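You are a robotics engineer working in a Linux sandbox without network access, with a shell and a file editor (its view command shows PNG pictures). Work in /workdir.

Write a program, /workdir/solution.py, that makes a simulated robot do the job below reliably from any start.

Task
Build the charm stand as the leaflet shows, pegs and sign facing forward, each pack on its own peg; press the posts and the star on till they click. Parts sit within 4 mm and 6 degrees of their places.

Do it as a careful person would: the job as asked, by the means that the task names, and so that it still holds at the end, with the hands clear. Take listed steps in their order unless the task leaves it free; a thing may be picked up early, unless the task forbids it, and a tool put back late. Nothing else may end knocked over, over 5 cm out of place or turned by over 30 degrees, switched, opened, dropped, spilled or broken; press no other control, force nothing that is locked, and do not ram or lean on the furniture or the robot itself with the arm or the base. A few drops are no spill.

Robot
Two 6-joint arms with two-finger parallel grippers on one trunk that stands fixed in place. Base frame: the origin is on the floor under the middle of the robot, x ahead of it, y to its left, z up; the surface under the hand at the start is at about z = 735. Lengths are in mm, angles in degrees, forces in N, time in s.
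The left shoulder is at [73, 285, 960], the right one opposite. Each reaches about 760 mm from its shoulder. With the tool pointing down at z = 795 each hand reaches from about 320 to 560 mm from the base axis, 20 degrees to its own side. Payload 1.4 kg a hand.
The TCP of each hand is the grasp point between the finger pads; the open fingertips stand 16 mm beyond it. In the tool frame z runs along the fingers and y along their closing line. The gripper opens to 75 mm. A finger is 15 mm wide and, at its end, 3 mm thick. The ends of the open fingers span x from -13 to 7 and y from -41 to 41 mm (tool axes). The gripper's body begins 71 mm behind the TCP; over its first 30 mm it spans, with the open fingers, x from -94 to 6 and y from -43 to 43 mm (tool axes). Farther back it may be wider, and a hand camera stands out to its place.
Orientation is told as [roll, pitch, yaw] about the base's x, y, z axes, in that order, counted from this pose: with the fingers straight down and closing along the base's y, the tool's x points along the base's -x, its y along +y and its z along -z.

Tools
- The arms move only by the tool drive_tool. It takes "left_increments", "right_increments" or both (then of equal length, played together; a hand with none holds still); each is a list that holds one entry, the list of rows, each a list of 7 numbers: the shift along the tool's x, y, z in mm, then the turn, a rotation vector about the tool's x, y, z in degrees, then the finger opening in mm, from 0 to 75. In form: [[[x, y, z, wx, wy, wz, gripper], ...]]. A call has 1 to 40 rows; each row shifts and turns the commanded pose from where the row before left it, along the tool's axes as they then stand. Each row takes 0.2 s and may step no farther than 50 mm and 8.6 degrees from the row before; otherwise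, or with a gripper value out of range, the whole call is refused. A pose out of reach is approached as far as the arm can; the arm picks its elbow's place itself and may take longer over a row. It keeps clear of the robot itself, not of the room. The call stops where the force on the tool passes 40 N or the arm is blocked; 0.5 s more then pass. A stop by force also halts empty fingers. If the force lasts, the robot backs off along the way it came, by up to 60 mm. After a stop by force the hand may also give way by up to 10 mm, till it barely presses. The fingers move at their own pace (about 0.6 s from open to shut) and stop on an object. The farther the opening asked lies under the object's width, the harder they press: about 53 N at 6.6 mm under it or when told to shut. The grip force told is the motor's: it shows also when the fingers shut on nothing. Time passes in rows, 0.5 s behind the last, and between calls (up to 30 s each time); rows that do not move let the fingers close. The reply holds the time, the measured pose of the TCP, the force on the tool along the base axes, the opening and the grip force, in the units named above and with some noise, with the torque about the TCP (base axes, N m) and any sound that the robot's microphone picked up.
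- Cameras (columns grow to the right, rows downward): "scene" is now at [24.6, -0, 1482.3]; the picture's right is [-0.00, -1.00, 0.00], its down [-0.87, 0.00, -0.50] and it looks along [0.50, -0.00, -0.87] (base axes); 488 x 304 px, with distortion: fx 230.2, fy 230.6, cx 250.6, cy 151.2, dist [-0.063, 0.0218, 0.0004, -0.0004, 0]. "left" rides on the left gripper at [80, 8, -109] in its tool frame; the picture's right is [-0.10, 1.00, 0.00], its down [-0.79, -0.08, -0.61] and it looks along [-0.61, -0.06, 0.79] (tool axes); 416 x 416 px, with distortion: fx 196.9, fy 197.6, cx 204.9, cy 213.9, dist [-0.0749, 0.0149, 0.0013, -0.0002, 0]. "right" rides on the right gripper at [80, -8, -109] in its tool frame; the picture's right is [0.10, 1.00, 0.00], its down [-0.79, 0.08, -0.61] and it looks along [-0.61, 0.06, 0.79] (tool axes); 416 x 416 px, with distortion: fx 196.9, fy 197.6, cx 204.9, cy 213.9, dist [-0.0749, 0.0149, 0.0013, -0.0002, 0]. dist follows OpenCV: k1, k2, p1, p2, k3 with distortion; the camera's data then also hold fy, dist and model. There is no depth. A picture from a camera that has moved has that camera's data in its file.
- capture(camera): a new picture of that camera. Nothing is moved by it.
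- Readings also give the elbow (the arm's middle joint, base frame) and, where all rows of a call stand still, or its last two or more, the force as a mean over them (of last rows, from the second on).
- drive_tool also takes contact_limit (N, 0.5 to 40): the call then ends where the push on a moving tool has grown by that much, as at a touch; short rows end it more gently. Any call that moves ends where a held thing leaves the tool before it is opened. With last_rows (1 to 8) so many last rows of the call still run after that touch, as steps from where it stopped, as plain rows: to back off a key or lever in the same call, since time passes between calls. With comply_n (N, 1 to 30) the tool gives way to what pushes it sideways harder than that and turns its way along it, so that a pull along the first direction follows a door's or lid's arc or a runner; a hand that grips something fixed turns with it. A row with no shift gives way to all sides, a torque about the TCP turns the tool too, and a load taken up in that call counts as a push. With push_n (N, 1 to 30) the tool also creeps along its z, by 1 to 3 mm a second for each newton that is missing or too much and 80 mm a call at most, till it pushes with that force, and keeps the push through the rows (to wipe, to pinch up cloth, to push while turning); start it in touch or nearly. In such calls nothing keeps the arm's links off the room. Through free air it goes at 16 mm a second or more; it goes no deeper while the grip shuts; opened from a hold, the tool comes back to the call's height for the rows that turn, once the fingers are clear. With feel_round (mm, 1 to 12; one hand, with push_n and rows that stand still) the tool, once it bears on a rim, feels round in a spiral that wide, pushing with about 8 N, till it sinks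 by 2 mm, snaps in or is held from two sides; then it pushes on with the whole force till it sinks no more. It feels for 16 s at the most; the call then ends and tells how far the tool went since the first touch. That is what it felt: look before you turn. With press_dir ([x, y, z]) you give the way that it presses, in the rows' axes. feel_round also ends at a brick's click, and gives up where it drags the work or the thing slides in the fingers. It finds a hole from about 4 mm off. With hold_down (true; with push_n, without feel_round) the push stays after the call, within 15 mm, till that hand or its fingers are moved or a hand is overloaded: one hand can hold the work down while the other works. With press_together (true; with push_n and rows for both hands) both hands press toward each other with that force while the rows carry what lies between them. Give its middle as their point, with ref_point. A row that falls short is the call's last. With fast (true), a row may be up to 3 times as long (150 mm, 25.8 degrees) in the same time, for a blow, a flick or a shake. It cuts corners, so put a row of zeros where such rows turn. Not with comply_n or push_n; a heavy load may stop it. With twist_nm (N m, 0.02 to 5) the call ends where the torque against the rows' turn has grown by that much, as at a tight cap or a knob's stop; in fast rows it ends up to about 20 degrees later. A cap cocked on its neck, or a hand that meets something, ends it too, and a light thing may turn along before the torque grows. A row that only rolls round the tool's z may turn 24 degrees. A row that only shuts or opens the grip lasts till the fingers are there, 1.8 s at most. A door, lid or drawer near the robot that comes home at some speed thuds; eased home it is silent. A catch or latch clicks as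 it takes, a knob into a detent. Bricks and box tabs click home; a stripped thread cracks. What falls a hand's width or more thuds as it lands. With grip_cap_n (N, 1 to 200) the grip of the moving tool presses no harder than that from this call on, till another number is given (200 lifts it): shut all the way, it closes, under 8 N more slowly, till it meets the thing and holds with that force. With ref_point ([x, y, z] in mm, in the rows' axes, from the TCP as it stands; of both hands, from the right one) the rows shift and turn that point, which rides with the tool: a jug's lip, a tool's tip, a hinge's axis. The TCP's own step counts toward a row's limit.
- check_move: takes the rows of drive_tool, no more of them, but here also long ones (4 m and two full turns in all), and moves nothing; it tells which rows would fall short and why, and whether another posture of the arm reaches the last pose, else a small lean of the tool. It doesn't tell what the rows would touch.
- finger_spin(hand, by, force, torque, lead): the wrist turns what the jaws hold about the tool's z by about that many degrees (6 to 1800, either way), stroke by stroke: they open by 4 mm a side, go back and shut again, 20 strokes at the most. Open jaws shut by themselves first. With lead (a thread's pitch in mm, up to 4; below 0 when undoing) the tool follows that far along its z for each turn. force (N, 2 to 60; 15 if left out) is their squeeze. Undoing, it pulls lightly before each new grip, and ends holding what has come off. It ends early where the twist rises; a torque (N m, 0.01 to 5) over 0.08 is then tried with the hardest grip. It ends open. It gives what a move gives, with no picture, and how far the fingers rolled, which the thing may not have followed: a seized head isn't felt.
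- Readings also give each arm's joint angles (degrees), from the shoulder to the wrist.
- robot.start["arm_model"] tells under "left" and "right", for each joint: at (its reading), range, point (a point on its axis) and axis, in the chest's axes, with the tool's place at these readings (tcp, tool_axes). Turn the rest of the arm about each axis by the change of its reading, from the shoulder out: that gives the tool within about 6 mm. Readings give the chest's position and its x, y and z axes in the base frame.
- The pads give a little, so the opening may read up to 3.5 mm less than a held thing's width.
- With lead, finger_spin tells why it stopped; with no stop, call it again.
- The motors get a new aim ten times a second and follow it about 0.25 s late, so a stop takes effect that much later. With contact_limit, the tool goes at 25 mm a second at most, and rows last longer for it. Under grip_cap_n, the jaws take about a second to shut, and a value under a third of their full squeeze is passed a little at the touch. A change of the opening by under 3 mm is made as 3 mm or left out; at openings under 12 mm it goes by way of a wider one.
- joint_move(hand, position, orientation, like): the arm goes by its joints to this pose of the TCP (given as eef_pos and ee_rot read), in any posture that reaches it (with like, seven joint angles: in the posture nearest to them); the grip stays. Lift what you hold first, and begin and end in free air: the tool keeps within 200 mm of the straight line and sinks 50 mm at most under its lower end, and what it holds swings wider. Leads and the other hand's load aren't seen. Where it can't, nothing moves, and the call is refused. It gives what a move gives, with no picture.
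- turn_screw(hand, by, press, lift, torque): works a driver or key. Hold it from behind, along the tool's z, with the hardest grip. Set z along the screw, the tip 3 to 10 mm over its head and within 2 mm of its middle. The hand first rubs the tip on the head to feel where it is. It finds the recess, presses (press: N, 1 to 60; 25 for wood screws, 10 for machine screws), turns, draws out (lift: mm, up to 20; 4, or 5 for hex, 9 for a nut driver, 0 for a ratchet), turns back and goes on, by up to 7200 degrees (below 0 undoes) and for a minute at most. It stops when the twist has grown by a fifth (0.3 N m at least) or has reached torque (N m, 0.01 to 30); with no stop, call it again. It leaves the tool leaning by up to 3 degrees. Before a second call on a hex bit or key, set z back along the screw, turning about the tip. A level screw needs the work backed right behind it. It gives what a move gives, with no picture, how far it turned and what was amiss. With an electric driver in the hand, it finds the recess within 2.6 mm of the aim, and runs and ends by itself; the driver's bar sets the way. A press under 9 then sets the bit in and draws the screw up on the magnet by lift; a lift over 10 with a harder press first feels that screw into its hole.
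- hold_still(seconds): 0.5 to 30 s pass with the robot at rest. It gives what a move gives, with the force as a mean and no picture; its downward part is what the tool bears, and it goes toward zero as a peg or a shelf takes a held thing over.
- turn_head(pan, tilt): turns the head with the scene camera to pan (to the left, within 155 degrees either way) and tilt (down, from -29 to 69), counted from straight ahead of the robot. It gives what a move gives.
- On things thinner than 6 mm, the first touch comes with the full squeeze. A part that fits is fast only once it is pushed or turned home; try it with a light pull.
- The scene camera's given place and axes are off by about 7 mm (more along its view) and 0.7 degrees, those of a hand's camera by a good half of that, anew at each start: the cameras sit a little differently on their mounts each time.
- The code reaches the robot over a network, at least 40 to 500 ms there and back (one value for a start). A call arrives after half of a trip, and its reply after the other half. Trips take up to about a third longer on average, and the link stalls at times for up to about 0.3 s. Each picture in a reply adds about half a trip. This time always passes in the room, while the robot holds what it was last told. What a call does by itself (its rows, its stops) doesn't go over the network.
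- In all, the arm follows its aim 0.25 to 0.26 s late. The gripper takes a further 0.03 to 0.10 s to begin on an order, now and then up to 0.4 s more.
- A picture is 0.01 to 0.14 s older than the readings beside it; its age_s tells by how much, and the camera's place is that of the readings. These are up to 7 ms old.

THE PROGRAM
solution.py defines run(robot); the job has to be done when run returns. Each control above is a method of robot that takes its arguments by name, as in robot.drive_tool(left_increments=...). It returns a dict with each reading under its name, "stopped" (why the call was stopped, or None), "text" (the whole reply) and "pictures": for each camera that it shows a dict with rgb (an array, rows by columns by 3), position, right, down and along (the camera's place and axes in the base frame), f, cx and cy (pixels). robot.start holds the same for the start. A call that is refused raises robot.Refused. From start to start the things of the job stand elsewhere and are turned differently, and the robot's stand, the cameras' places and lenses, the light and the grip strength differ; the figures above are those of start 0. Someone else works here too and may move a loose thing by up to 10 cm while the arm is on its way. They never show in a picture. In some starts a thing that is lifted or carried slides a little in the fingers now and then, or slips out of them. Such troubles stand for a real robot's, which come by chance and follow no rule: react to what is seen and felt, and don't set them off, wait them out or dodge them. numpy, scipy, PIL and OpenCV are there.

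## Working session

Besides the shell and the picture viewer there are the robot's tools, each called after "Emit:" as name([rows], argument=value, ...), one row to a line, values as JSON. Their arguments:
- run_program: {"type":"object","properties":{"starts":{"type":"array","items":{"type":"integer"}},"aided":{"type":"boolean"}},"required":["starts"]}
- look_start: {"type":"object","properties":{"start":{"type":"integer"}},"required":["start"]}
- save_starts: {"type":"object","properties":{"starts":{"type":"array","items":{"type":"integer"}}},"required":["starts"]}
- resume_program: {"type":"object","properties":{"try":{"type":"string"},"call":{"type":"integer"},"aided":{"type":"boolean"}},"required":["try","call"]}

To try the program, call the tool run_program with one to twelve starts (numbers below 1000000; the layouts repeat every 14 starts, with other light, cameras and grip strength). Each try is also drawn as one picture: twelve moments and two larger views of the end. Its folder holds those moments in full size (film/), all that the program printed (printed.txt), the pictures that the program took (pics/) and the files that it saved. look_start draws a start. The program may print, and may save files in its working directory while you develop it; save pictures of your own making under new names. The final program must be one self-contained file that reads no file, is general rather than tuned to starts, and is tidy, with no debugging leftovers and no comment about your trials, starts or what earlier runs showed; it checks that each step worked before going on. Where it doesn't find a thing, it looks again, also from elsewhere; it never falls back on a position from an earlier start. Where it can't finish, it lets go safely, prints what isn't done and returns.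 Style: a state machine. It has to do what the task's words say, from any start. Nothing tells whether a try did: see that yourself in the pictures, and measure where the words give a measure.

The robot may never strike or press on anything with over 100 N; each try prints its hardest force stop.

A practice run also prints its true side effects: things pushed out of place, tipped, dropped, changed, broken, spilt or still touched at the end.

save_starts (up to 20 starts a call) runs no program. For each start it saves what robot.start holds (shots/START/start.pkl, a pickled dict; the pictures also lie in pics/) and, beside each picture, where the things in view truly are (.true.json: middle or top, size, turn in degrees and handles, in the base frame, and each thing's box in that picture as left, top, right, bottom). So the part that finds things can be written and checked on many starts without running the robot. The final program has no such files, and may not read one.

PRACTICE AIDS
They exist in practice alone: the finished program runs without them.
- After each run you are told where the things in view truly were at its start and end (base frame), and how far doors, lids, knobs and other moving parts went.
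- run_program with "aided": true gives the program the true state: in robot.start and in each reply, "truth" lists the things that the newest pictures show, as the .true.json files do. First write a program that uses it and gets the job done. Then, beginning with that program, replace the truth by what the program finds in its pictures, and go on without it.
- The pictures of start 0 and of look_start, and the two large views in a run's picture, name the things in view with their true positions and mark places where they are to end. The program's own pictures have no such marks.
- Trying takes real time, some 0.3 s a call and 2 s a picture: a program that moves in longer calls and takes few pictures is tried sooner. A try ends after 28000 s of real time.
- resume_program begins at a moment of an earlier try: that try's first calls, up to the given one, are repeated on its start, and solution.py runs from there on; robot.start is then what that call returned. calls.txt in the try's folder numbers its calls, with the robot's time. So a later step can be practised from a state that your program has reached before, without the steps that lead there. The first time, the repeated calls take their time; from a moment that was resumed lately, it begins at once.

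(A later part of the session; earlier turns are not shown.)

```bash
cd /workdir; cat src/e_plan.py
```

```text
from d_motion import *  # dev


# ---------------------------------------------------------------- planning

Grip = namedtuple('Grip', 'tool width cost')
# A place where a part is taken or left, the way it comes by, and whether it goes into a close fit there.
Spot = namedtuple('Spot', 'at way obstacles fitted', defaults=[False])
Access = namedtuple('Access', 'hand grip at back opening cost strain')


def grips_round(point, closing, width, best_pitch, cost=0.0, pad=(-3, 0, 5), lowest=None):
    """Grips that close along a line through a point of a part, with the fingers from any side.

    With `lowest`, the fingers come from above and their tips end at that height.
    """
    grips = []
    pitches = np.arange(-180, 180, 7.5) if lowest is None else np.arange(-45, 76, 7.5)
    for y, pitch in itertools.product((closing, -closing), pitches):
        z = turns_about(y, [-pitch])[0] @ (X if y[2] else -Z)
        tool = frame(np.cross(y, z), y, z, point) @ pose(-np.array(pad, float))
        if lowest is not None:
            tool[2, 3] += lowest - place(tool, [(6.5, 0, 16), (-3.8, 0, 16)])[:, 2].min()
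        grips.append(Grip(tool, width, cost + min(abs(pitch - best_pitch), 60) / 30))
    return grips


def nips(middle, half, closing, cost=3.0):
    """Grips with only the fingertips on a box, from any side: for a part that has fallen close to something."""
    grips = grips_round(middle, closing, 2 * np.dot(half, closing), 0, pad=FINGERTIPS)[::2]
    return [Grip(grip.tool @ pose((9 - (half / np.maximum(abs(grip.tool[:3, 2]), 1e-6)).min()) * Z), grip.width, cost)
            for grip in grips]


FINGERTIPS = np.array([1.3, 0, 16])
GRIPS = {
    'post': [grip for closing in (X, Y) for grip in grips_round((0, 0, 42), closing, 22, 25)
             + grips_round((0, 0, 56), closing, 22, 25, 0.5) + grips_round((0, 0, 0), closing, 10, 25, 2, lowest=70)
             + grips_round((0, 0, 54), closing, 22, 25, 1.5, (0, 0, 11))],
    'pack': grips_round((0, 0, 22), Y, 40, 35) + grips_round((0, 0, 32), Y, 40, 35, 0.5)
            + grips_round((-3, 0, 35), Y, 40, 20, 1.2, (0, 0, 11))
            + grips_round((0, 0, 31), X, 18, 20, 1) + grips_round((0, 0, 0), X, 2.6, 20, 2.5, lowest=47)
            + [grip for closing in (X, Y) for grip in nips((0, 0, 21), (9, 20, 21), closing)],
    'rail': [grip for y in (-33, 33) for grip in grips_round((0, y, 0), X, 22, 30, 0, (0, 0, 10), lowest=3)]
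            + grips_round((0, 33, 7), X, 22, 180, 1, (0, 0, 13)) + grips_round((-5, 33, 7), Z, 14, 0, 3, (0, 0, 8))
            + grips_round((-24, 0, PEG_HEIGHT), Y, 4.6, 45, 4, (1.3, 0, 17)),
    'sign': [grip for y, cost in ((0, 0), (-30, 1.5), (30, 1.5)) for grip in grips_round((0, y, 21), X, 20, 30, cost)]
            + [grip for closing in turns_about(Z, np.arange(0, 180, 30)) @ Y
               for grip in grips_round((0, 0, 0), closing, 5.4, 55, 3, (3.5, 0, 12), lowest=SIGN_TOP + 1.7)]
            + [grip for y in (-25, 25) for grip in grips_round((0, y, 18), Z, 36, 0, 1, (0, 0, 11))],
    'star': grips_round((0, 0, 0), X, 8, 30, 0, lowest=15) + grips_round((0, 0, 25), Y, 32.4, 30, 0.5)
            + grips_round((0, 0, 26), Y, 32.4, 30, 1.5, (0, 0, 10)) + grips_round((0, 0, 23), X, 8, 30, 1.5, (0, 0, 10))
            + [grip for closing in (X, Y) for grip in grips_round((0, 0, 7), closing, 20, 30, 2, (1, 0, 13))]
            + [grip for side in (-1, 0, 1) for grip in grips_round(
                (0, 3 * side, 13.4 if side else 19.2), unit(Z + side * Y), 38, 0, 3, (1, 0, 13))[::2]],
}
GRIPS = {kind: [grip for grip in grips if gap(gripper_body('left', grip.width + 8), grip.tool, BODIES[kind], np.eye(4), 2) > 1]
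         for kind, grips in GRIPS.items()}
BULGES = np.array([(90, 0, -118), (40, 0, -120), (-44, 0, -166), (-44, 0, -225),
                   *itertools.product((6, -44, -94), (-44, 44), [-80])])  # of the hand, in the tool's frame
SYMMETRIES = {'post': (0, 90, 180, 270), 'pack': (0, 180), 'star': (0, 180)}
MOVE_COST = 2.5
PARKED = {hand: pose((230, 480 * side, 970)) @ FINGERS_DOWN for hand, side in SIDES.items()}
LIFT = 30 * Z
OVER_ALL = POST_TOP + 12  # what travels this high passes over any loose part, seen or not


def alike(part, at):
    """The poses that look the same as this one. A pack or star keeps its front as long as that is known."""
    angles = SYMMETRIES.get(part.kind, [0]) if part.kind == 'post' or part.fallen else [0]
    return [at @ pose(turn=angle * Z) for angle in angles]


class Planner:
    """Finds grips, places to set a part down, and ways for the arms that touch nothing."""

    def __init__(self, belief):
        self.belief = belief
        self.failures = []

    def obstacles(self, *without):
        return [(part.body, self.belief.where(part)) for part in self.belief.known()
                if part not in without] + [(PLATFORM, np.eye(4))]

    def arm_obstacles(self, hand):
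        belief = self.belief
        return [(gripper_body(hand, belief.opening[hand]), belief.where(hand)), (belief.links(hand, 45).done(), np.eye(4))]

    def room(self, hand, tools):
        return joint_room(self.belief.joints_for(hand, tools, rough=True))

    def clearance(self, hand, tools, opening, obstacles, enough=15.0):
        """The least gap that the gripper and the forearm leave to the obstacles."""
        gripper = gripper_body(hand, opening)
        joints = self.belief.joints_for(hand, tools, rough=True)
        bones = self.belief.bones(hand, joints).swapaxes(0, 1)
        forearm = np.r_[np.linspace(bones[2], bones[3], 6), bones[4:]].reshape(-1, 3)
        least = gap(gripper, forward(hand, joints).tool, TRUNKS[hand], np.eye(4), enough)
        for body, at in obstacles:
            if least < 0:
                break
            least = min(gap(gripper, tools, body, at, least), body.distance(place(inv(at), forearm)).min() - 50)
        return least

    @staticmethod
    def headroom(hand, tools):
        """The fingertips' height over the table, or that of the housing and the camera less a margin."""
        corners = gripper_body(hand, 30).corners
        fingers, rest = ((tools[..., 2, :3] @ np.vstack(some).T).min(-1) for some in (corners[:6], corners[6:]))
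        return np.minimum(fingers, rest - 5) + tools[..., 2, 3] - TABLE

    def strain(self, hand, tools, fitted=False):
        """A cost for tool poses near the arm's limits or like one that failed; infinite for those out of reach."""
        tools = np.reshape(tools, (-1, 4, 4))
        costs, clear = np.full(len(tools), np.inf), self.headroom(hand, tools) > 2
        if not clear.any():
            return costs
        tools = tools[clear]
        joints = self.belief.joints_for(hand, tools, rough=True)
        room = joint_room(joints)
        cost = np.maximum(12 - room, 0) / 5
        for failed in (tool for name, tool in self.failures if name == hand):
            cost += 1.5 * ((np.linalg.norm(tools[:, :3, 3] - failed[:3, 3], axis=1) < 25)
                           & ((tools[:, :3, :3] * failed[:3, :3]).sum((1, 2)) > 1 + 2 * np.cos(12 * DEG)))
        if fitted:
            # The soft wrist pushes along the line from itself to the fingers, and a straight elbow steps coarsely.
            push = unit(tools[:, :3, 3] - self.belief.posture(hand, joints).points[:, 3])
            cost += 12 * (1 + push[:, 2]) + np.maximum(1 / np.sin(np.clip(joints[:, 2] - 14, 5, 90) * DEG) - 1.4, 0)
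        costs[clear] = np.where(room > 2, cost, np.inf)
        return costs

    def access(self, hand, part, grip, spot):
        """How a grip on a part can be taken or given up at a spot; None if it can't."""
        tool = spot.at @ grip.tool
        carried = line(tool, pose(spot.way) @ tool, 15)
        strain = self.strain(hand, tool, spot.fitted)[0]
        if np.isinf(strain) or self.room(hand, carried).min() < 1:
            return None
        loaded = self.clearance(hand, carried, grip.width, spot.obstacles)
        if loaded < 3:
            return None
        best = None
        for spare, (along, up) in itertools.product((20, 12, 8), ((40, 15), (0, 45), (45, 0))):
            back, opening = up * Z - along * tool[:3, 2], min(grip.width + spare, 75)
            empty = line(tool, pose(back) @ tool, 12)
            if self.room(hand, empty).min() < 1 or gap(gripper_body(hand, opening), empty, part.body, spot.at, 2) < 1:
                continue
            free = min(loaded, self.clearance(hand, empty, opening, spot.obstacles, loaded))
            cost = grip.cost + strain + max(10 - free, 0) / 3 + (20 - spare) ** 2 / 100
            if free >= 2.5 and (best is None or cost < best.cost):
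                best = Access(hand, grip, spot.at, back, opening, cost, strain)
                if free >= min(loaded, 10):
                    break
        return best

    def candidates(self, grips, spot):
        """The cost of each of a part's grips for each hand, judged by reach alone."""
        tools, costs = spot.at @ np.array([grip.tool for grip in grips]), np.array([grip.cost for grip in grips])
        return np.array([costs + self.strain(hand, tools, spot.fitted) for hand in SIDES])

    def accesses(self, part, spots, most):
        """The best few ways to hold a part at any of these spots."""
        found = []
        for spot, hand, grip in cheapest(np.array([self.candidates(GRIPS[part.kind], spot) for spot in spots]), 300):
            access = self.access(list(SIDES)[hand], part, GRIPS[part.kind][grip], spots[spot])
            if access and len(found := found + [access]) == most:
                break
        return sorted(found, key=lambda access: access.cost)

    def direct(self, part, start, goal):
        """The best pair of accesses that takes a part from one spot to another in one grip."""
        goals = [goal._replace(at=at) for at in alike(part, goal.at)]
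        costs = self.candidates(GRIPS[part.kind], start) + np.array([self.candidates(GRIPS[part.kind], spot) for spot in goals])
        best, least = None, np.inf
        for spot, hand, grip in cheapest(costs, 150):
            if costs[spot, hand, grip] >= least - 0.3:
                break
            hand, grip = list(SIDES)[hand], GRIPS[part.kind][grip]
            take = self.access(hand, part, grip, start)
            leave = take and self.access(hand, part, grip, goals[spot])
            if leave and take.cost + leave.cost < least:
                best, least = (take, leave), take.cost + leave.cost
        return best

    def poke(self, point):
        """The hand, and its turn, that can best press down on a point with its shut fingers."""
        turns = np.array([pose(turn=yaw * Z) @ pose(turn=-pitch * Y) @ FINGERS_DOWN
                          for yaw in range(-90, 91, 15) for pitch in range(5, 51, 5)])
        tools = pose(point + 10 * Z) @ turns @ pose(-FINGERTIPS)
        for hand, index in cheapest(np.array([self.strain(hand, tools, True) for hand in SIDES]), 60):
            hand, way = list(SIDES)[hand], line(tools[index], pose(LIFT) @ tools[index])
            if self.room(hand, way).min() > 1 and self.clearance(hand, way, 0, self.obstacles()) > 4:
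                return hand, turns[index]
        return None

    def tug(self, part, toward):
        """Two accesses for drawing a part toward a point in a grip that may sit askew on it; None if there are none."""
        body, at, obstacles = part.body, self.belief.where(part), self.obstacles(part)
        shifts = [shift for length in (80, 40) for shift in turns_about(Z, range(0, 360, 20)) @ X * length + 3 * Z
                  if min(gap(body, line(at, pose(shift) @ at, 5)[1:], *obstacle, 0) for obstacle in obstacles) > -2]
        shifts = sorted(shifts, key=lambda shift: np.linalg.norm(place(at, body.centre) + shift - toward))[:6]
        skews = [(pose(10 * Z, (a, 0, b)) @ pose(-10 * Z), np.hypot(a, b)) for a, b in itertools.product(range(-24, 25, 12), repeat=2)]
        grips = [Grip(grip.tool @ skew, grip.width + angle / 5, grip.cost / 2 + angle / 10)
                 for grip in GRIPS[part.kind] for skew, angle in skews if angle < 30]
        for hand, index in cheapest(self.candidates(grips, Spot(at, LIFT, obstacles)), 2500):
            hand, grip = list(SIDES)[hand], grips[index]
            if self.clearance(hand, (at @ grip.tool)[None], grip.width + 8, obstacles, 3) < 3:
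                continue
            for shift in shifts:
                take = self.access(hand, part, grip, Spot(at, shift, obstacles))
                leave = take and self.access(hand, part, grip, Spot(pose(shift) @ at, Z, obstacles))
                if leave:
                    return take, leave
        return None

    def free_places(self, part, obstacles):
        """Poses on the bare table, with a cost for being crowded or far off. Only a fallen part may lie on its side."""
        body, near = part.body, self.belief.where(part)[:3, 3]
        rests = [pose(turn=yaw * Z) for yaw in (range(0, 360, 20) if part.fallen or part.kind == 'post' else range(-60, 61, 20))]
        if part.fallen:
            rests += [pose(turn=yaw * Z) @ body.resting(turn) for turn in TOPPLES[part.kind][:2] for yaw in range(0, 360, 30)]
        step = 30 if body.radius > 100 else 45
        places = np.array([pose((x, y, TABLE)) @ rest for x in range(240, 620, step) for y in range(-495, 496, step)
                           for rest in rests])
        points = place(places, body.rims[::len(body.rims) // 50])
        room = np.full(len(places), 60.0)
        for other, at in obstacles:
            close = other.distance(place(inv(at) @ places, body.centre)) < body.radius + 60
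            if close.any():
                room[close] = np.minimum(room[close], other.distance(place(inv(at), points[close])).min(1))
        cost = (60 - room) / 25 + np.linalg.norm(places[:, :3, 3] - near, axis=1) / 200
        return places[room > 18], cost[room > 18]

    def over_table(self, hand, grip, places, skylines):
        """For each skyline, the cost of a grip at each place; infinite where the hand's bulges would meet it."""
        tools = places @ grip.tool
        costs = np.tile(np.float32(grip.cost + self.strain(hand, tools)), (len(skylines), 1))
        reached = np.isfinite(costs[0])
        bulges = place(tools[reached], BULGES)
        columns, rows = np.moveaxis(cells(bulges), -1, 0)
        costs[:, reached] += np.where((skylines[:, rows, columns] > bulges[..., 2] - 15).any(-1), np.inf, 0)
        return costs

    def relay(self, part, start, goal, later, held=None):
        """The first move on the cheapest way to a goal that sets the part down on the table in between.

        Returns its two accesses and the whole way's cost. `later` is what will stand about when the part
        is taken again, and `held` the access by which it is in the hand already. Every hold is first judged
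        by reach alone; those on the cheapest way are then checked in full, till that way stands.
        """
        places, crowding = self.free_places(part, [*start.obstacles, *later])
        if not len(places):
            return None
        holds = [(hand, grip) for hand in SIDES for grip in GRIPS[part.kind]] + ([held[:2]] if held else [])
        ends = [start] + [goal._replace(at=at) for at in alike(part, goal.at)] if goal else [start]
        spots = ends + [Spot(at, LIFT, among) for among in (start.obstacles, later) for at in places]
        skylines = np.array([skyline(among) for among in (start.obstacles, later)])
        puts, takes = np.stack([self.over_table(hand, grip, places, skylines) for hand, grip in holds], -1)
        costs = np.vstack([np.resize(self.candidates(GRIPS[part.kind], spot), len(holds)) for spot in ends]
                          + [puts + crowding[:, None], takes], dtype=np.float32)
        checked = {}
        if held:
            costs[:len(ends), -1] = costs[-len(places):, -1] = costs[0] = np.inf
            costs[0, -1], checked[0, len(holds) - 1] = 0, held
        best, least = None, np.inf
        for attempt in range(250):
            way = cheapest_way(costs, len(ends))
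            if way is None or least < sum(costs[link] for link in way) + MOVE_COST * (len(way) // 2) + attempt / 25:
                break
            for spot, hold in sorted(way):
                if (spot, hold) not in checked:
                    access = checked[spot, hold] = self.access(holds[hold][0], part, holds[hold][1], spots[spot])
                    if not access:
                        costs[:, hold] += 0.2
                        costs[spot] += 0.2 * (spot >= len(ends))
                    costs[spot, hold] += access.cost - holds[hold][1].cost - access.strain if access else np.inf
                if not checked[spot, hold]:
                    break
            total = sum(costs[link] for link in way) + MOVE_COST * (len(way) // 2)
            if total < least:
                best, least = (checked[way[0]], checked[way[1]], total - MOVE_COST), total
        return best

    def route(self, hand, goal, opening):
        """Joint waypoints to a tool pose, lifted and drawn in as far as it takes to pass clear."""
        belief = self.belief
        held = [part for part in belief.known() if part.carrier == hand]
        obstacles = self.obstacles(*held) + self.arm_obstacles(other_hand(hand))

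        def height(tools):
            return min([self.headroom(hand, tools).min()]
                       + [place(tools @ part.local, part.body.rims[::7])[..., 2].min() - TABLE for part in held])

        def free(tools):
            return min(self.clearance(hand, tools, opening, obstacles, 25), height(tools) + 8,
                       *(gap(part.body, tools @ part.local, body, at, 25) for part in held for body, at in obstacles))

        def detours(tool):
            """Joint paths out from a pose that are no tighter than the pose itself, with their lengths."""
            inward = unit(((60, 300 * SIDES[hand], 0) - tool[:3, 3]) * (1, 1, 0))
            ways = [(0, belief.joints_for(hand, tool))]
            for up, back in itertools.product((0, 30, 60, 100, 150, 220), (0, 50, 110)):
                tools = line(tool, pose(up * Z + back * inward) @ tool, 12)
                if up + back and self.room(hand, tools[1:]).min() > 1 and free(tools[1:]) > tightest:
                    ways.append((np.hypot(up, 1.5 * back), belief.joints_for(hand, tools)))
            return ways

        def swept(first, last):
            return belief.posture(hand, refined(np.array([first, last]))).tool

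        start = belief.where(hand)
        tightest = min(free(start[None]), free(goal[None]), 15) - 1.5
        outs, backs = detours(start), detours(goal)
        best, widest = None, 0
        for (_, out), (_, back) in sorted(itertools.product(outs, backs), key=lambda pair: pair[0][0] + pair[1][0]):
            tools = swept(out[-1], back[-1])
            away = np.minimum(*(np.linalg.norm((tools[:, :3, 3] - end[:3, 3])[:, :2], axis=1) for end in (start, goal))) > 35
            width = max(height(tools[away]) - OVER_ALL + 20, 8) if away.any() else 25
            if width > widest and away.any():
                width = min(width, free(tools[away]))
            if width > widest and (away.all() or free(tools[~away]) > tightest):
                best, widest = np.r_[out[1:], back[::-1]], width
                if width >= 20:
                    break
        for margin in (16, 8):
            if widest < margin - 3:
                found = self.ramble(*([path for _, path in ways] for ways in (outs, backs)),
                                    lambda first, last: free(swept(first, last)) > margin)
                best, widest = (best, widest) if found is None else (found, margin)
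        if widest < 4:
            raise Setback(f'no clear way for the {hand} arm')
        return best

    def ramble(self, outs, backs, clear):
        """Joins two sets of joint paths by growing them toward random postures; None if they don't meet."""
        ends = np.array([path[-1] for path in outs + backs])
        low, high = np.maximum(ends.min(0) - 15, JOINT_LOW + 4), np.minimum(ends.max(0) + 15, JOINT_HIGH - 4)
        vias = self.belief.random.uniform(low, high, (120, 6))
        for via in sorted(vias, key=lambda via: sum(np.linalg.norm(via - paths[0][-1]) for paths in (outs, backs))):
            nearest = [min(paths, key=lambda path: np.linalg.norm(path[-1] - via)) for paths in (outs, backs)]
            reached = [clear(via, via) and clear(path[-1], via) for path in nearest]
            if all(reached):
                return np.r_[nearest[0][1:], [via], nearest[1][::-1]]
            for paths, path, grown in zip((outs, backs), nearest, reached):
                paths += [np.r_[path, [via]]] * bool(grown)
        return None


def cells(points):
    return np.clip(np.int32(points[..., :2] / 10 + (0, 75)), 0, 149)


def skyline(obstacles):
    """The obstacles' heights, in cells of a centimetre."""
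    heights = np.zeros((150, 150), np.float32)
    for points in sorted((place(at, corners) for body, at in obstacles for corners in body.corners), key=lambda p: p[:, 2].max()):
        cv2.fillConvexPoly(heights, cv2.convexHull(cells(points)), points[:, 2].max())
    return cv2.dilate(heights, np.ones((3, 3)))


def cheapest(costs, most):
    """Indices of the lowest finite costs, in order."""
    order = np.argsort(costs, axis=None)[:most]
    return zip(*np.unravel_index(order[np.isfinite(costs.ravel()[order])], costs.shape))


def cheapest_way(costs, ends):
    """The cheapest chain of (spot, hold) from the start over places on the table to a goal, or None.

    The rows of `costs` are the start and the goals (`ends` in all), the places to put down at, and the same to take from.
    """
    puts, takes = np.split(costs[ends:], 2)
    onward = costs[1:ends].min(0) if ends > 1 else np.zeros(costs.shape[1], costs.dtype)
    stages, best, least = [], None, np.inf
    while len(stages) < 4 and least > (len(stages) + 1) * (MOVE_COST + 2):
        again = takes + onward
        down = puts + again.min(1, keepdims=True) + MOVE_COST
        stages.insert(0, (down, again))
        onward = down.min(0)
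        if (costs[0] + onward).min() < least:
            best, least = ((costs[0] + onward).argmin(), list(stages)), (costs[0] + onward).min()
    if best is None:
        return None
    way = [(0, best[0])]
    for down, again in best[1]:
        stop = down[:, way[-1][1]].argmin()
        way += [(ends + stop, way[-1][1]), (ends + len(puts) + stop, again[stop].argmin())]
    return way + [(1 + costs[1:ends, way[-1][1]].argmin(), way[-1][1])] if ends > 1 else way
```

```bash
cd /workdir; cat src/c_belief.py
```

```text
from b_vision import *  # dev


# ---------------------------------------------------------------- belief

DEBUG = False  # dev
# Standard deviations of what makes an arm's true pose differ from its readings.
ARM_DOUBTS = {'offset': [0.5, 0.7, 1.3, 3.5, 1.5, 2.5],             # joint zeros
              'wander': [0.05, 0.05, 0.07, 0.15, 0.15, 0.15],       # what changes from posture to posture
              'flex': [0.01, 0.06, 0.08, 0.3, 1.0, 0.01],           # degrees per N m
              'slack': [0.25],                                      # roll, by the side that the weight pulls to
              'base': [14, 4, 4, 0.4 * DEG, 0.8 * DEG, 0.01 * DEG],
              'mount': [2.2, 2.2, 5, 0.25 * DEG, 0.25 * DEG, 0.25 * DEG]}
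USUAL_FLEX = np.array([0, 0.08, 0.05, 0.45, 0, 0])
SCENE_DOUBTS = [5, 5, 9, 0.5 * DEG, 0.5 * DEG, 0.5 * DEG]


class Part:
    """A part and what it rides on: None for the table, a hand's name, or the foot."""

    def __init__(self, kind, colour):
        self.kind, self.colour, self.body = kind, colour, BODIES[kind]
        self.woody = colour in ('wood', 'gold')  # then its colour doesn't tell it from the foot
        self.carrier, self.local = None, None
        self.fit = None
        self.misses = self.doubts = 0
        self.seat = None
        self.fallen = False
        self.last = None  # its pose when it was lost

    def __str__(self):
        return f'{self.colour} pack' if self.kind == 'pack' else self.kind

    def plain(self, fit):
        """Whether a fit leaves no doubt. The gold star shows poorly against wood."""
        least = 0.75 if not convincing(fit) else 0.45 if self.kind == 'star' else 0.58
        return fit is not None and fit.edges > least

    @property
    def loose(self):
        return self.seat is None and self.carrier not in SIDES and self.kind not in ('foot', 'leaflet')


class Belief:
    """Kalman filter over the arms' errors, the cameras' mounts and the parts' poses."""

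    def __init__(self, parts):
        self.parts, self.foot = parts, parts[0]
        doubts = {(hand, name): values for hand in SIDES for name, values in ARM_DOUBTS.items()}
        doubts['scene'] = SCENE_DOUBTS
        doubts.update({part: [1.0] * 6 for part in parts})
        ends = np.cumsum([len(values) for values in doubts.values()])
        self.slot = {key: slice(end - len(values), end) for (key, values), end in zip(doubts.items(), ends)}
        self.state = np.zeros(ends[-1])
        self.covariance = np.diag(np.concatenate(list(doubts.values())) ** 2)
        self.joints, self.opening, self.mats = {}, {}, {}
        self.random = np.random.default_rng(0)

    def __getitem__(self, key):
        return self.state[self.slot[key]]

    def known(self):
        return [part for part in self.parts if part.local is not None]

    def forget(self, part):
        part.last = self.where(part)
        part.carrier = part.local = part.seat = None

    def whole(self, part):
        """A part with all that is built on it: their list, and the body of the rigid ones among them."""
        riders = [rider for rider in self.known() if rider.carrier is part]
        rigid = [rider for rider in riders if rider.seat and rider.kind != 'pack']
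        return [part] + rigid, joined([(part.body, np.eye(4))] + [(r.body, r.local) for r in rigid]) if rigid else part.body

    # -- arms

    def bend(self, hand, joints):
        """True joint angles less their readings, with the weight's torques."""
        weight = forward(hand, joints).weight
        bend = self[hand, 'offset'] + self[hand, 'wander'] + weight * (USUAL_FLEX + self[hand, 'flex'])
        bend[:, 5] += self[hand, 'slack'] * np.tanh(weight[:, 5] / 0.05)
        return bend, weight

    def base(self, hand):
        shoulder = pose((60, 300 * SIDES[hand], 960))
        return twisted(shoulder, self[hand, 'base']) @ inv(shoulder)

    def posture(self, hand, joints):
        """Where the arm truly is at these readings."""
        true, base = forward(hand, joints + self.bend(hand, joints)[0]), self.base(hand)
        return Posture(base @ true.tool, place(base, true.points), true.axes @ base[:3, :3].T, true.weight)

    def bones(self, hand, joints):
        """The arm's bends from the shoulder to the wrist, and the motor that stands out from the wrist."""
        _, points, axes, _ = self.posture(hand, joints)
        points[:, 5] = points[:, 4] + 62 * SIDES[hand] * axes[:, 4]
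        return points

    def joints_for(self, hand, tools, rough=False):
        """The readings at which the tool truly has these poses."""
        true = inverse(hand, inv(self.base(hand)) @ tools)
        joints = true - self.bend(hand, self.joints[hand] if rough else true)[0]
        return joints if rough else true - self.bend(hand, joints)[0]

    def read(self, hand, joints, opening):
        moved = np.linalg.norm(joints - self.joints.get(hand, joints))
        self.joints[hand], self.opening[hand] = joints, opening
        if moved > 0.3:
            self.let_wander(hand, np.exp(-moved / 20))

    def let_wander(self, hand, kept):
        slot = self.slot[hand, 'wander']
        self.state[slot] *= kept
        self.covariance[slot] *= kept
        self.covariance[:, slot] *= kept
        self.covariance[slot, slot] += np.diag(np.square(ARM_DOUBTS['wander'])) * (1 - kept ** 2)

    # -- poses, each with its twist in the world per unit of the state

    def tool_slope(self, hand):
        joints = self.joints[hand]
        tool, points, axes, weight = (value[0] for value in self.posture(hand, joints))
        screws = np.c_[np.cross(points, axes), axes].T * DEG
        slope = np.zeros((6, len(self.state)))
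        slope[:, self.slot[hand, 'offset']] = slope[:, self.slot[hand, 'wander']] = screws
        slope[:, self.slot[hand, 'flex']] = screws * weight
        slope[:, self.slot[hand, 'slack']] = screws[:, 5:] * np.tanh(weight[5] / 0.05)
        slope[:, self.slot[hand, 'base']] = adjoint(pose((60, 300 * SIDES[hand], 960)))
        return tool, slope

    def slope(self, thing):
        if thing is None:
            return np.eye(4), np.zeros((6, len(self.state)))
        if thing in SIDES:
            return self.tool_slope(thing)
        carrier, slope = self.slope(thing.carrier)
        slope[:, self.slot[thing]] = adjoint(carrier @ thing.local)
        return carrier @ thing.local, slope

    def camera_slope(self, picture):
        hand = picture.camera
        carrier, slope = self.slope(hand if hand in SIDES else None)
        key, mount = ((hand, 'mount'), CAMERA_MOUNTS[hand]) if hand in SIDES else ('scene', picture.given)
        camera = twisted(carrier @ mount, self[key])
        slope[:, self.slot[key]] = adjoint(camera)
        return camera, slope

    def where(self, thing):
        if thing is None:
            return np.eye(4)
        if thing in SIDES:
            return self.posture(thing, self.joints[thing]).tool[0]
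        return self.where(thing.carrier) @ thing.local

    def middle(self, part):
        return place(self.where(part), part.body.centre)

    def relation(self, reference, thing):
        """One frame seen from another, its slope (a twist in its own axes) and its covariance."""
        slope = adjoint(inv(thing[0])) @ (thing[1] - reference[1])
        return inv(reference[0]) @ thing[0], slope, slope @ self.covariance @ slope.T + spread(0.02, 0.005)

    # -- updates

    def shift(self, change):
        self.state += change
        for part in self.known():
            part.local = twisted(part.local, self[part])
            self[part][:] = 0

    def observe(self, slope, misfit, deviations):
        cross = self.covariance @ slope.T
        gain = cross @ np.linalg.inv(slope @ cross + np.diag(np.square(deviations)))
        self.covariance -= gain @ cross.T
        self.covariance = (self.covariance + self.covariance.T) / 2
        self.shift(gain @ misfit)

    def put(self, part, carrier, local, covariance):
        """Starts a part's pose afresh."""
        slot = self.slot[part]
        part.carrier, part.local, part.misses = carrier, local, 0
        self.covariance[slot] = self.covariance[:, slot] = 0
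        self.covariance[slot, slot] = covariance

    def turn_round(self, part):
        """Takes the back of a part for its front."""
        half, slot = pose(turn=180 * Z), self.slot[part]
        part.local = part.local @ half
        self.covariance[slot] = adjoint(half) @ self.covariance[slot]
        self.covariance[:, slot] = self.covariance[:, slot] @ adjoint(half).T

    def loosen(self, part, covariance):
        self.covariance[self.slot[part], self.slot[part]] += covariance

    def hand_over(self, part, carrier):
        """Lets a part ride on something else from where it is."""
        part.local, slope, _ = self.relation(self.slope(carrier), self.slope(part))
        part.carrier = carrier
        slot = self.slot[part]
        self.covariance[slot] = slope @ self.covariance
        self.covariance[:, slot] = self.covariance @ slope.T

    def tie(self, part, reference, local, shift, turn, axes=np.eye(4)):
        """Tells the filter that a part lies at `local` on `reference`, with these deviations along `axes`."""
        now, slope, _ = self.relation(self.slope(reference), self.slope(part))
        rows = adjoint(inv(axes))
        self.observe(rows @ slope, rows @ twist_between(now, local), np.diag(spread(shift, turn)) ** 0.5)

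    # -- pictures

    def links(self, hand, radius):
        """An arm's links from the shoulder to the wrist, as a body in the world."""
        links, points = Body(), self.bones(hand, self.joints[hand])[0]
            z = unit(b - a)
            x = unit(np.cross(z, (0.1, 1, 0.1)))
            links.block(circle(radius, 8), -45, np.linalg.norm(b - a) + 45, frame(x, np.cross(z, x), z, a))
        return links

    def arm_screens(self, hand, picture):
        """What an arm hides from a camera."""
        camera, gripper = picture.pose, gripper_body(hand, self.opening[hand])
        seen = inv(camera) @ self.where(hand)
        if picture.camera == hand:
            return screens(gripper, seen, 1.2)[:8]
        fingers = screens(gripper, seen, 12 if picture.camera == 'scene' else 2.5)[:6]
        return np.r_[fingers, screens(gripper, seen, 12)[6:], np.array(self.links(hand, 60).pieces) @ camera]

    def prepare(self, data, camera_name):
        picture = Picture(data)
        picture.camera = camera_name
        camera = picture.pose = self.camera_slope(picture)[0]
        picture.arms = {hand: self.arm_screens(hand, picture) for hand in SIDES}
        if camera_name not in self.mats:
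            grid = np.array(list(itertools.product(range(240, 620, 12), range(-480, 400, 12), [TABLE])))
            points = place(inv(camera), grid)
            points = points[picture.shows(points)]
            pixels = picture.project(points[~hidden(points, self.others(picture, []))]).astype(int)
            self.mats[camera_name] = np.median(picture.chroma[pixels[:, 1], pixels[:, 0]], 0)
        picture.mat = self.mats[camera_name]
        return picture

    def others(self, picture, without, body=None, near=None):
        """All that may hide a body that is seen at `near`: the arms and the other parts."""
        camera = inv(picture.pose)
        planes = list(picture.arms.values())
        for other in self.known():
            seen = camera @ self.where(other)
            if other not in without and (body is None or self.in_line(seen, other.body, near, body)):
                planes.append(screens(other.body, seen, -0.15))
        return np.concatenate(planes)

    @staticmethod
    def in_line(seen, body, other_seen, other_body):
        a, b = place(seen, body.centre), place(other_seen, other_body.centre)
        width = sum(np.arcsin(min((r + 15) / np.linalg.norm(c), 1)) for r, c in ((body.radius, a), (other_body.radius, b)))
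        return np.arccos(np.clip(unit(a) @ unit(b), -1, 1)) < width

    def absorb(self, picture, relate, fit):
        """Takes in a fit that was made with the prior that `relate` gives."""
        _, slope, prior = relate()
        gain = self.covariance @ slope.T @ np.linalg.inv(prior)
        self.covariance -= gain @ (prior - fit.covariance) @ gain.T
        self.covariance = (self.covariance + self.covariance.T) / 2
        for _ in range(2):
            self.shift(gain @ twist_between(relate()[0], fit.pose))
        picture.pose = self.camera_slope(picture)[0]

    def absorb_found(self, picture, part, fit):
        """Binds a part that `find` has found to the camera that saw it."""
        seen, slope, _ = self.relation(self.camera_slope(picture), self.slope(part))
        flat = adjoint(inv(pose(self.middle(part))) @ self.where(part))[:2]
        self.observe(flat @ slope, flat @ twist_between(seen, fit.pose), [1.5, 1.5])

    def fit_fingers(self, picture):
        """Finds how the camera sits on its hand, from the outline of the empty fingers."""
        hand = picture.camera

        def relate():
            return self.relation(self.camera_slope(picture), self.slope(hand))

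        seen, _, prior = relate()
        fit = fit_body(picture, gripper_body(hand, self.opening[hand]), None, seen, prior, [], self.random)
        if fit is not None and fit.edges > 0.5:
            self.absorb(picture, relate, fit)
            picture.arms[hand] = self.arm_screens(hand, picture)
        return fit

    def track(self, picture, part, jump=None):
        """Follows a part in a picture. With `jump`, it may have moved by that much since it was last seen."""
        def relate():
            return self.relation(self.camera_slope(picture), self.slope(part))

        seen, _, prior = relate()
        members, body = self.whole(part) if jump is not None else ([part], part.body)
        if not picture.shows(place(seen, body.rims[::5])).any():
            return None
        others = self.others(picture, members, body, seen)
        fit = fit_body(picture, body, part.colour, seen, prior, others, self.random)
        if part.loose and part.carrier is None and fit is not None and fit.share > 0.5 and fit.edges < 0.72:
            jump = level_doubt(part, self.where(part), 5, 18)
        if jump is not None:
            wide = fit_body(picture, body, part.colour, seen, prior + jump, others, self.random)
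            if part.plain(wide):
                moved = twist_between(seen, wide.pose)
                odd = moved @ np.linalg.solve(prior + wide.covariance, moved) > 22
                if not (convincing(fit) or part.plain(fit)) or (odd and wide.edges > fit.edges + 0.02):
                    note('   jump', part, moved[:3], moved[3:] / DEG, fit and fit.edges, wide.edges)  # dev
                    self.loosen(part, jump)
                    fit = wide
        if (convincing(fit) or part.plain(fit)) and fit.share > 0.12:
            self.absorb(picture, relate, fit)
            if len(members) > 1:
                self.loosen(part, level_doubt(part, self.where(part), 0.5, 0.2))
                self.track(picture, part)
        return fit

    def track_all(self, picture, jumps):
        """Follows every part in view: the stand first, then the large and near ones."""
        def prominence(part):
            size = part.body.radius / np.linalg.norm(self.middle(part) - picture.pose[:3, 3])
            return part.kind == 'foot', part not in jumps, size

        for part in sorted(self.known(), key=prominence, reverse=True):
            part.fit = None if part.kind == 'leaflet' else self.track(picture, part, jumps.get(part))

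    def besides(self, part):
        return [other for other in self.known() if part not in (other, other.carrier)]

    def guesses(self, picture, part, rests, inside, most, taken):
        """Rough poses of a part wherever `inside` allows."""
        def open_to_view(points):
            keep = inside(points)
            keep[keep] = ~hidden(place(inv(picture.pose), points[keep]), np.concatenate(list(picture.arms.values())))
            return keep

        return rough_places(picture, self.whole(part)[1], part.colour, rests, taken, open_to_view, most)

    def taken(self, picture, part, with_foot):
        return picture.covered((other.body, self.where(other)) for other in self.besides(part) if with_foot or other is not self.foot)

    def fit_at(self, picture, part, at, covariance):
        """Fits a part, with all that is built on it, near a pose in the world."""
        body, seen = self.whole(part)[1], inv(picture.pose) @ at
        others = self.others(picture, set(self.parts) - set(self.besides(part)), body, seen)
        return fit_body(picture, body, part.colour, seen, covariance, others, self.random)

    def clashes(self, part, at):
        return any(overlap(part.body, at, other.body, self.where(other)) > 6 for other in self.besides(part))

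    def find(self, picture, part, yaws, inside):
        """Looks for a part that stands on the table; returns the best fit and its pose in the world."""
        def worth(fit):
            return merit(fit) - (0.25 * (1 - fit.share) if fit else 0)

        best = None, None
        for rough in self.guesses(picture, part, [(np.eye(4), yaws)], inside, 10, self.taken(picture, part, True)):
            if part.kind == 'leaflet' or not self.clashes(part, rough):
                fit = self.fit_at(picture, part, rough, level_doubt(part, rough, 3, 6, 1.5))
                if fit is not None and fit.share > 0.35 and worth(fit) > worth(best[0]):
                    best = fit, level(part.body, picture.pose @ fit.pose, rough)
        return best

    def leads(self, picture, part, inside, leaning):
        """Poses, with their covariances, in which one picture may show a part: flat on the table or the foot, or leaning."""
        def over_foot(points):
            return inside(points) & (self.foot.body.distance(place(inv(self.where(self.foot)), points) * (1, 1, 0)) < 20)

        flats, leans = ways_to_lie(part.kind)
        searches = [(leans, FOOT_TOP, inside)] if leaning else [(flats, 0, inside), (flats, FOOT_TOP, over_foot)]
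        leads = []
        for rests, height, region in searches[:1 if self.foot.local is None else 2]:
            raised = [(pose(height * Z) @ rest, yaws) for rest, yaws in rests]
            taken = self.taken(picture, part, part.woody and region is inside)
            for at in self.guesses(picture, part, raised, region, 14 if leaning else 11, taken):
                covariance = level_doubt(part, at, 3, 6, 1.5) + spread(0.1, 1.5)
                if leaning:
                    centre = place(at, part.body.centre)
                    sight = unit(centre - picture.pose[:3, 3])
                    aside = unit(np.cross(sight, Z))
                    covariance = doubt_along(inv(at) @ frame(aside, np.cross(sight, aside), sight, centre), (3, 3, 16), 9)
                for _ in range(1 + leaning):
                    fit = self.fit_at(picture, part, at, covariance)
                    at = picture.pose @ fit.pose if fit else at
                if fit and fit.edges > 0.45:
                    leads.append((at, 4 * fit.covariance + spread(0.7, 1)))
        return leads

    def locate(self, part, pictures, leads):
        """The pose from among the leads that all pictures agree on best, with its fits."""
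        found = []
        for at, covariance in leads:
            fits = {}
            for picture in pictures * 2:
                fit = fits[picture] = self.fit_at(picture, part, at, covariance)
                if fit and fit.edges > 0.45:
                    at, covariance = picture.pose @ fit.pose, fit.covariance + spread(0.4, 0.4)
            if place(at, part.body.rims)[:, 2].min() > TABLE - 8 and not self.clashes(part, at):
                found.append((at, [fit for fit in fits.values() if fit]))
        if not found:
            return None, []
        worth = np.array([sum(fit.share ** 0.5 * (fit.edges - 0.45) for fit in fits) for _, fits in found], float)
        worth += [0.3 * lies_flat(part, at) for at, _ in found]
        for picture in pictures:
            taken = self.taken(picture, part, part.woody)
            shown = picture.patches(part.colour, taken)
            masks = [picture.covered([(part.body, at)]) for at, _ in found]
            gains = [(shown & mask).sum() - (~shown & ~taken & mask).sum() / 2 for mask in masks]
            worth += np.array(gains) / (np.mean([mask.sum() for mask in masks]) + 50)
        for i in np.argsort(-worth)[:6 * DEBUG]: note('   lead', place(found[i][0], part.body.centre), found[i][0][2, :3], worth[i], *[(fit.edges, fit.colour, fit.share) for fit in found[i][1]])  # dev
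        return found[worth.argmax()]


def ways_to_lie(kind):
    """Poses in which a part may lie flat, and others in which it may lean, each with the yaws to try."""
    body, leans = BODIES[kind], []
    for index in range(64 if kind in TOPPLES else 0):
        height = 1 - (index + 0.5) / 32
        up = turns_about(Z, [137.5 * index])[0] @ (np.sqrt(1 - height ** 2), 0, height)
        repeated = up[0] < 0 and kind != 'rail' or up[1] < 0 and kind == 'post'
        if not repeated and abs(up[1]) * body.radius < 45:
            leans.append(unit(np.cross(up, Z)) * np.arccos(height) / DEG)
    yaws = range(0, 360, 8 if body.radius > 100 else 12)
    return [[(body.resting(turn), yaws) for turn in turns] for turns in ([0 * Z, *TOPPLES.get(kind, [])], leans)]


def lies_flat(part, at):
    """Whether a part at this pose rests on one of its faces, on the table or as high as the foot."""
    lowest = place(at, part.body.rims)[:, 2].min() - TABLE
    return abs(at[2, :3]).max() > np.cos(15 * DEG) and min(abs(lowest), abs(lowest - FOOT_TOP)) < 5


def doubt_along(axes, shift, turn):
    """Covariance of a twist from its deviations along and about other axes."""
    return adjoint(axes) @ spread(shift, turn) @ adjoint(axes).T


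def level_doubt(part, at, shift, turn, height=0.1):
    """Covariance of a twist of a part that slides and turns on the table."""
    return doubt_along(inv(at) @ pose(place(at, part.body.centre)), (shift, shift, height), (0.05, 0.05, turn))


def level(body, at, rest):
    """The pose `rest`, slid and turned on the table to agree with `at`."""
    centre, wanted = place(rest, body.centre), place(at, body.centre)
    return pose((*wanted[:2], centre[2]), yaw_of(at @ inv(rest)) * Z) @ pose(-centre) @ rest


def gap(body, poses, other, other_pose, beyond=40.0):
    """The least distance between a body, at any of its poses, and another body; `beyond` at the most."""
    relative = inv(other_pose) @ np.reshape(poses, (-1, 4, 4))
    relative = relative[other.distance(place(relative, body.centre)) < body.radius + beyond]
    least = beyond
    for a, b, poses in ((body, other, relative), (other, body, inv(relative))):
        points = place(poses, a.rims).reshape(-1, 3)
        points = points[((points > b.rims.min(0) - least) & (points < b.rims.max(0) + least)).all(1)]
        if len(points):
            least = min(least, b.distance(points).min())
    return least


def overlap(body, at, other, other_pose):
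    """How deep two bodies would stand in each other."""
    inner = other.distance(place(inv(other_pose) @ at, body.spots)).min()
    return -min(gap(body, at, other, other_pose, 0), inner)
```

```bash
cd /workdir; cat src/d_motion.py
```

```text
from c_belief import *  # dev


# ---------------------------------------------------------------- moving an arm

JOINT_STIFFNESS = np.array([6, 6, 6, 0.21, 0.21, 0.21])  # N m per degree that a joint is short of its command
GIVE = 1 / 6  # mm per N by which the tool of a loaded arm lies higher than the readings tell


class Setback(Exception):
    """Something did not go as planned; the state machine looks again and tries anew."""


def tool_axes(angles):
    """The tool's axes from its roll, pitch and yaw."""
    return Rotation.from_euler('xyz', angles, degrees=True).as_matrix() @ FINGERS_DOWN[:3, :3]


class Arm:
    """Drives one arm, keeps count of its commanded pose, and reports its readings to the belief."""

    def __init__(self, robot, belief, hand, sounds, arms):
        self.robot, self.belief, self.hand, self.sounds, self.arms = robot, belief, hand, sounds, arms
        self.locate(robot.start)
        self.force, self.bearing, self.asked = np.zeros(3), 0.0, self.opening
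        self.command, self.astray = self.told, False

    def locate(self, reply):
        """Joins the joints' and the tool's readings into one set of joint angles."""
        hand = self.hand
        joints = np.array(reply[f'{hand}_joint angles'], float)[[0, 1, 3, 4, 5, 6]]
        tool, points, axes, _ = (value[0] for value in forward(hand, joints))
        turn = Rotation.from_matrix(tool_axes(reply[f'{hand}_ee_rot']) @ tool[:3, :3].T).as_rotvec()
        misfit = np.r_[reply[f'{hand}_eef_pos'] - tool[:3, 3], turn]
        slope = np.c_[np.cross(axes, tool[:3, 3] - points), axes].T * DEG
        self.joints = joints + slope.T @ np.linalg.solve(slope @ slope.T + spread(0.15, 0.06) / 0.035 ** 2, misfit)
        self.opening = float(np.clip(reply[f'{hand}_gripper_width'], 0, 75))
        self.belief.read(hand, self.joints, self.opening)

    def read(self, reply):
        """Takes in the reply to a move of this arm; the other arm may have crept meanwhile."""
        for arm in self.arms.values():
            arm.locate(reply)
        self.force = np.array(reply[f'{self.hand}_wrist_force'], float)
        self.bearing = self.force[2]
        self.sounds.hear(reply)
        note_drive(self, reply)  # dev
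        if reply.get('stopped') or f'{self.hand} hand out of reach' in reply['text']:
            self.command, self.astray = self.told, not reply.get('stopped')
            raise Setback(f'the {self.hand} arm was stopped: {reply.get("stopped") or "a pose was out of its reach"}')

    @property
    def tool(self):
        """Where the tool truly is."""
        return self.belief.where(self.hand)

    @property
    def told(self):
        """Where the readings put the tool."""
        return forward(self.hand, self.joints).tool[0]

    def commands_for(self, tools):
        """The commands that bring the tool to these poses. They keep their lead, which makes up for the friction."""
        return forward(self.hand, self.belief.joints_for(self.hand, tools)).tool @ inv(self.told) @ self.command

    def jump(self, command):
        """Commands a pose close by outright. That repeats better than rows, and tells where the command lies."""
        position = command[:3, 3].round(1)
        angles = Rotation.from_matrix(command[:3, :3] @ FINGERS_DOWN[:3, :3].T).as_euler('xyz', degrees=True).round(1)
        try:
            reply = self.robot.joint_move(hand=self.hand, position=position.tolist(), orientation=angles.tolist(),
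                                          like=np.insert(inverse(self.hand, command)[0], 2, 0).tolist())
        except self.robot.Refused:
            note('REFUSED', _sys.exc_info()[1])  # dev
            return self.drive([command], 2)
        self.command = frame(*tool_axes(angles).T, position)
        self.read(reply)

    def drive(self, commands, still, **options):
        """Commands these poses one row after the other, and then `still` rows of rest."""
        rows, last = [], self.command
        for command in [*commands, *[None] * still]:
            twist = np.zeros(6) if command is None else twist_between(last, command)
            shift, turn = twist[:3].round(1), (twist[3:] / DEG).round(2)  # the robot takes no finer steps
            last = last @ pose(shift, turn)
            rows.append(([*shift.tolist(), *turn.tolist(), self.asked], last))
        for first in range(0, len(rows), 40):
            some, poses = zip(*rows[first:first + 40])
            reply = self.robot.drive_tool(**{f'{self.hand}_increments': [list(some)]}, **options)
            self.command = poses[-1]
            self.read(reply)

    def follow(self, waypoints, pace=36.0, still=3):
        """Moves through joint waypoints, `pace` mm a row at the most, easing in and out."""
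        if self.astray:  # after a pose out of reach, the robot doesn't tell where its command lies
            self.astray = False
            self.jump(self.command)
        fine = refined(np.vstack([inverse(self.hand, self.command), *waypoints]))
        tools = forward(self.hand, fine).tool
        shifts = np.linalg.norm(np.diff(tools[:, :3, 3], axis=0), axis=1)
        turns = Rotation.from_matrix(np.swapaxes(tools[:-1, :3, :3], 1, 2) @ tools[1:, :3, :3]).magnitude() / DEG
        way = np.r_[0, np.cumsum(np.maximum.reduce([shifts, 5 * turns, 4 * abs(np.diff(fine, axis=0)).max(1)]) + 1e-9)]
        for count in itertools.count(1):
            steps = np.minimum(np.minimum(np.arange(count) + 1, np.arange(count, 0, -1)) / 3, 1) * pace
            if steps.sum() >= way[-1]:
                break
        marks = np.cumsum(steps) / steps.sum() * way[-1]
        self.drive(forward(self.hand, np.array([np.interp(marks, way, column) for column in fine.T]).T).tool, still)

    def slide(self, tool, still=1):
        """Moves the tool straight to a pose."""
        self.follow(inverse(self.hand, self.commands_for(line(self.tool, tool)[1:])), 14.0, still)

    def shift(self, by, still=1):
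        self.slide(pose(by) @ self.tool, still)

    def step(self, by):
        """Shifts the tool by a few millimetres."""
        self.jump(self.commands_for(pose(by) @ self.tool)[0])

    def approach(self, tool, points, way, within, angle, along=1.3, run=8.0):
        """Comes to a pose along `way`, again and again, till these points of the tool end on their lines.

        Friction spoils small steps aside, but the same short run misses by much the same each time.
        """
        points, across = np.reshape(points, (-1, 3)), np.eye(3) - np.outer(way, way)
        free = self.force
        for attempt in range(14):
            if np.linalg.norm(self.force - free) > 17:
                raise Setback(f'the {self.hand} hand meets something')
            here = place(self.tool, points)
            lags = place(tool, points) - here
            here, lag, ease = here.mean(0), lags.mean(0), 1 + attempt / 10
            ahead, aside = lag @ way, np.linalg.norm(lags @ across, axis=1).max()
            turn = Rotation.from_matrix(tool[:3, :3] @ self.tool[:3, :3].T).as_rotvec() / DEG
            note('   run', ahead, (lags @ across).ravel(), turn, self.bearing)  # dev
            if abs(ahead) < along * ease and aside < within * ease and np.linalg.norm(turn) < angle * ease:
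                return
            if ahead > run + 4 or aside > 4:
                self.slide(pose(-run * way) @ tool)
                continue
            askew = np.linalg.norm(turn) > angle * ease or np.linalg.norm((lags[0] - lag) @ across) > 0.6 * within * ease
            gain = 1 if askew or ahead > run / 2 or aside > 1.5 else 0.6
            aim = pose(here + gain * lag, turn * askew) @ pose(-here) @ self.tool
            start, end = self.commands_for(np.array([pose(-run * way) @ aim, aim]))
            if ahead < run / 2 or aside > 1.5 or askew:
                self.drive([start], 1)
            self.jump(end)
        if np.linalg.norm(place(tool, points) - place(self.tool, points), axis=1).max() > 4:
            raise Setback(f'the {self.hand} arm does not get to its place')

    def sink(self, point, height, load, stride):
        """Steps down till a point of the tool is at that height, or the arm bears that load; returns its height."""
        for _ in range(25):
            over = place(self.tool, point)[2] - height
            note('   sink', over, place(self.tool, point)[:2], self.bearing - load)  # dev
            if over < 0.5 or self.bearing > load:
                break
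            self.step(-np.clip(over - 1.5, 1.5, stride) * Z)
        return place(self.tool, point)[2]

    def press(self, point, free):
        """Presses down at a point of the tool, harder and harder, till it hears a snap.

        Each joint is sent as far past its place as a plumb force needs: a plain step down would push aside.
        """
        snaps = self.sounds.snaps
        for force in range(8, 37, 4):
            tool, points, axes, _ = (value[0] for value in self.belief.posture(self.hand, self.joints))
            torques = np.cross(axes, place(tool, point) - points) @ -Z * force / 1000
            self.follow([np.clip(self.joints + torques / JOINT_STIFFNESS, JOINT_LOW + 1, JOINT_HIGH - 1)], still=2)
            note('   press', force, place(self.tool, point), self.bearing - free)  # dev
            if self.sounds.snaps > snaps or self.bearing > free + 26:
                break
        self.relax()

    def relax(self):
        """Takes the command back to where the arm is, so that it bears on nothing."""
        for _ in range(2):
            self.follow([self.joints], still=2)
            note('   relax', self.tool[:3, 3], self.bearing)  # dev

    def set_fingers(self, opening, squeeze=200):
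        self.asked = float(np.clip(opening, 0, 75))
        self.drive([], 2, grip_cap_n=squeeze)


class Sounds:
    """Counts the clicks of the snap fits: a snap as one goes home, a pop as one is torn out."""

    def __init__(self):
        self.snaps = self.pops = 0

    def hear(self, reply):
        heard = str(reply.get('heard') or '')
        self.snaps += heard.count('snap')
        self.pops += heard.count('pop')
```

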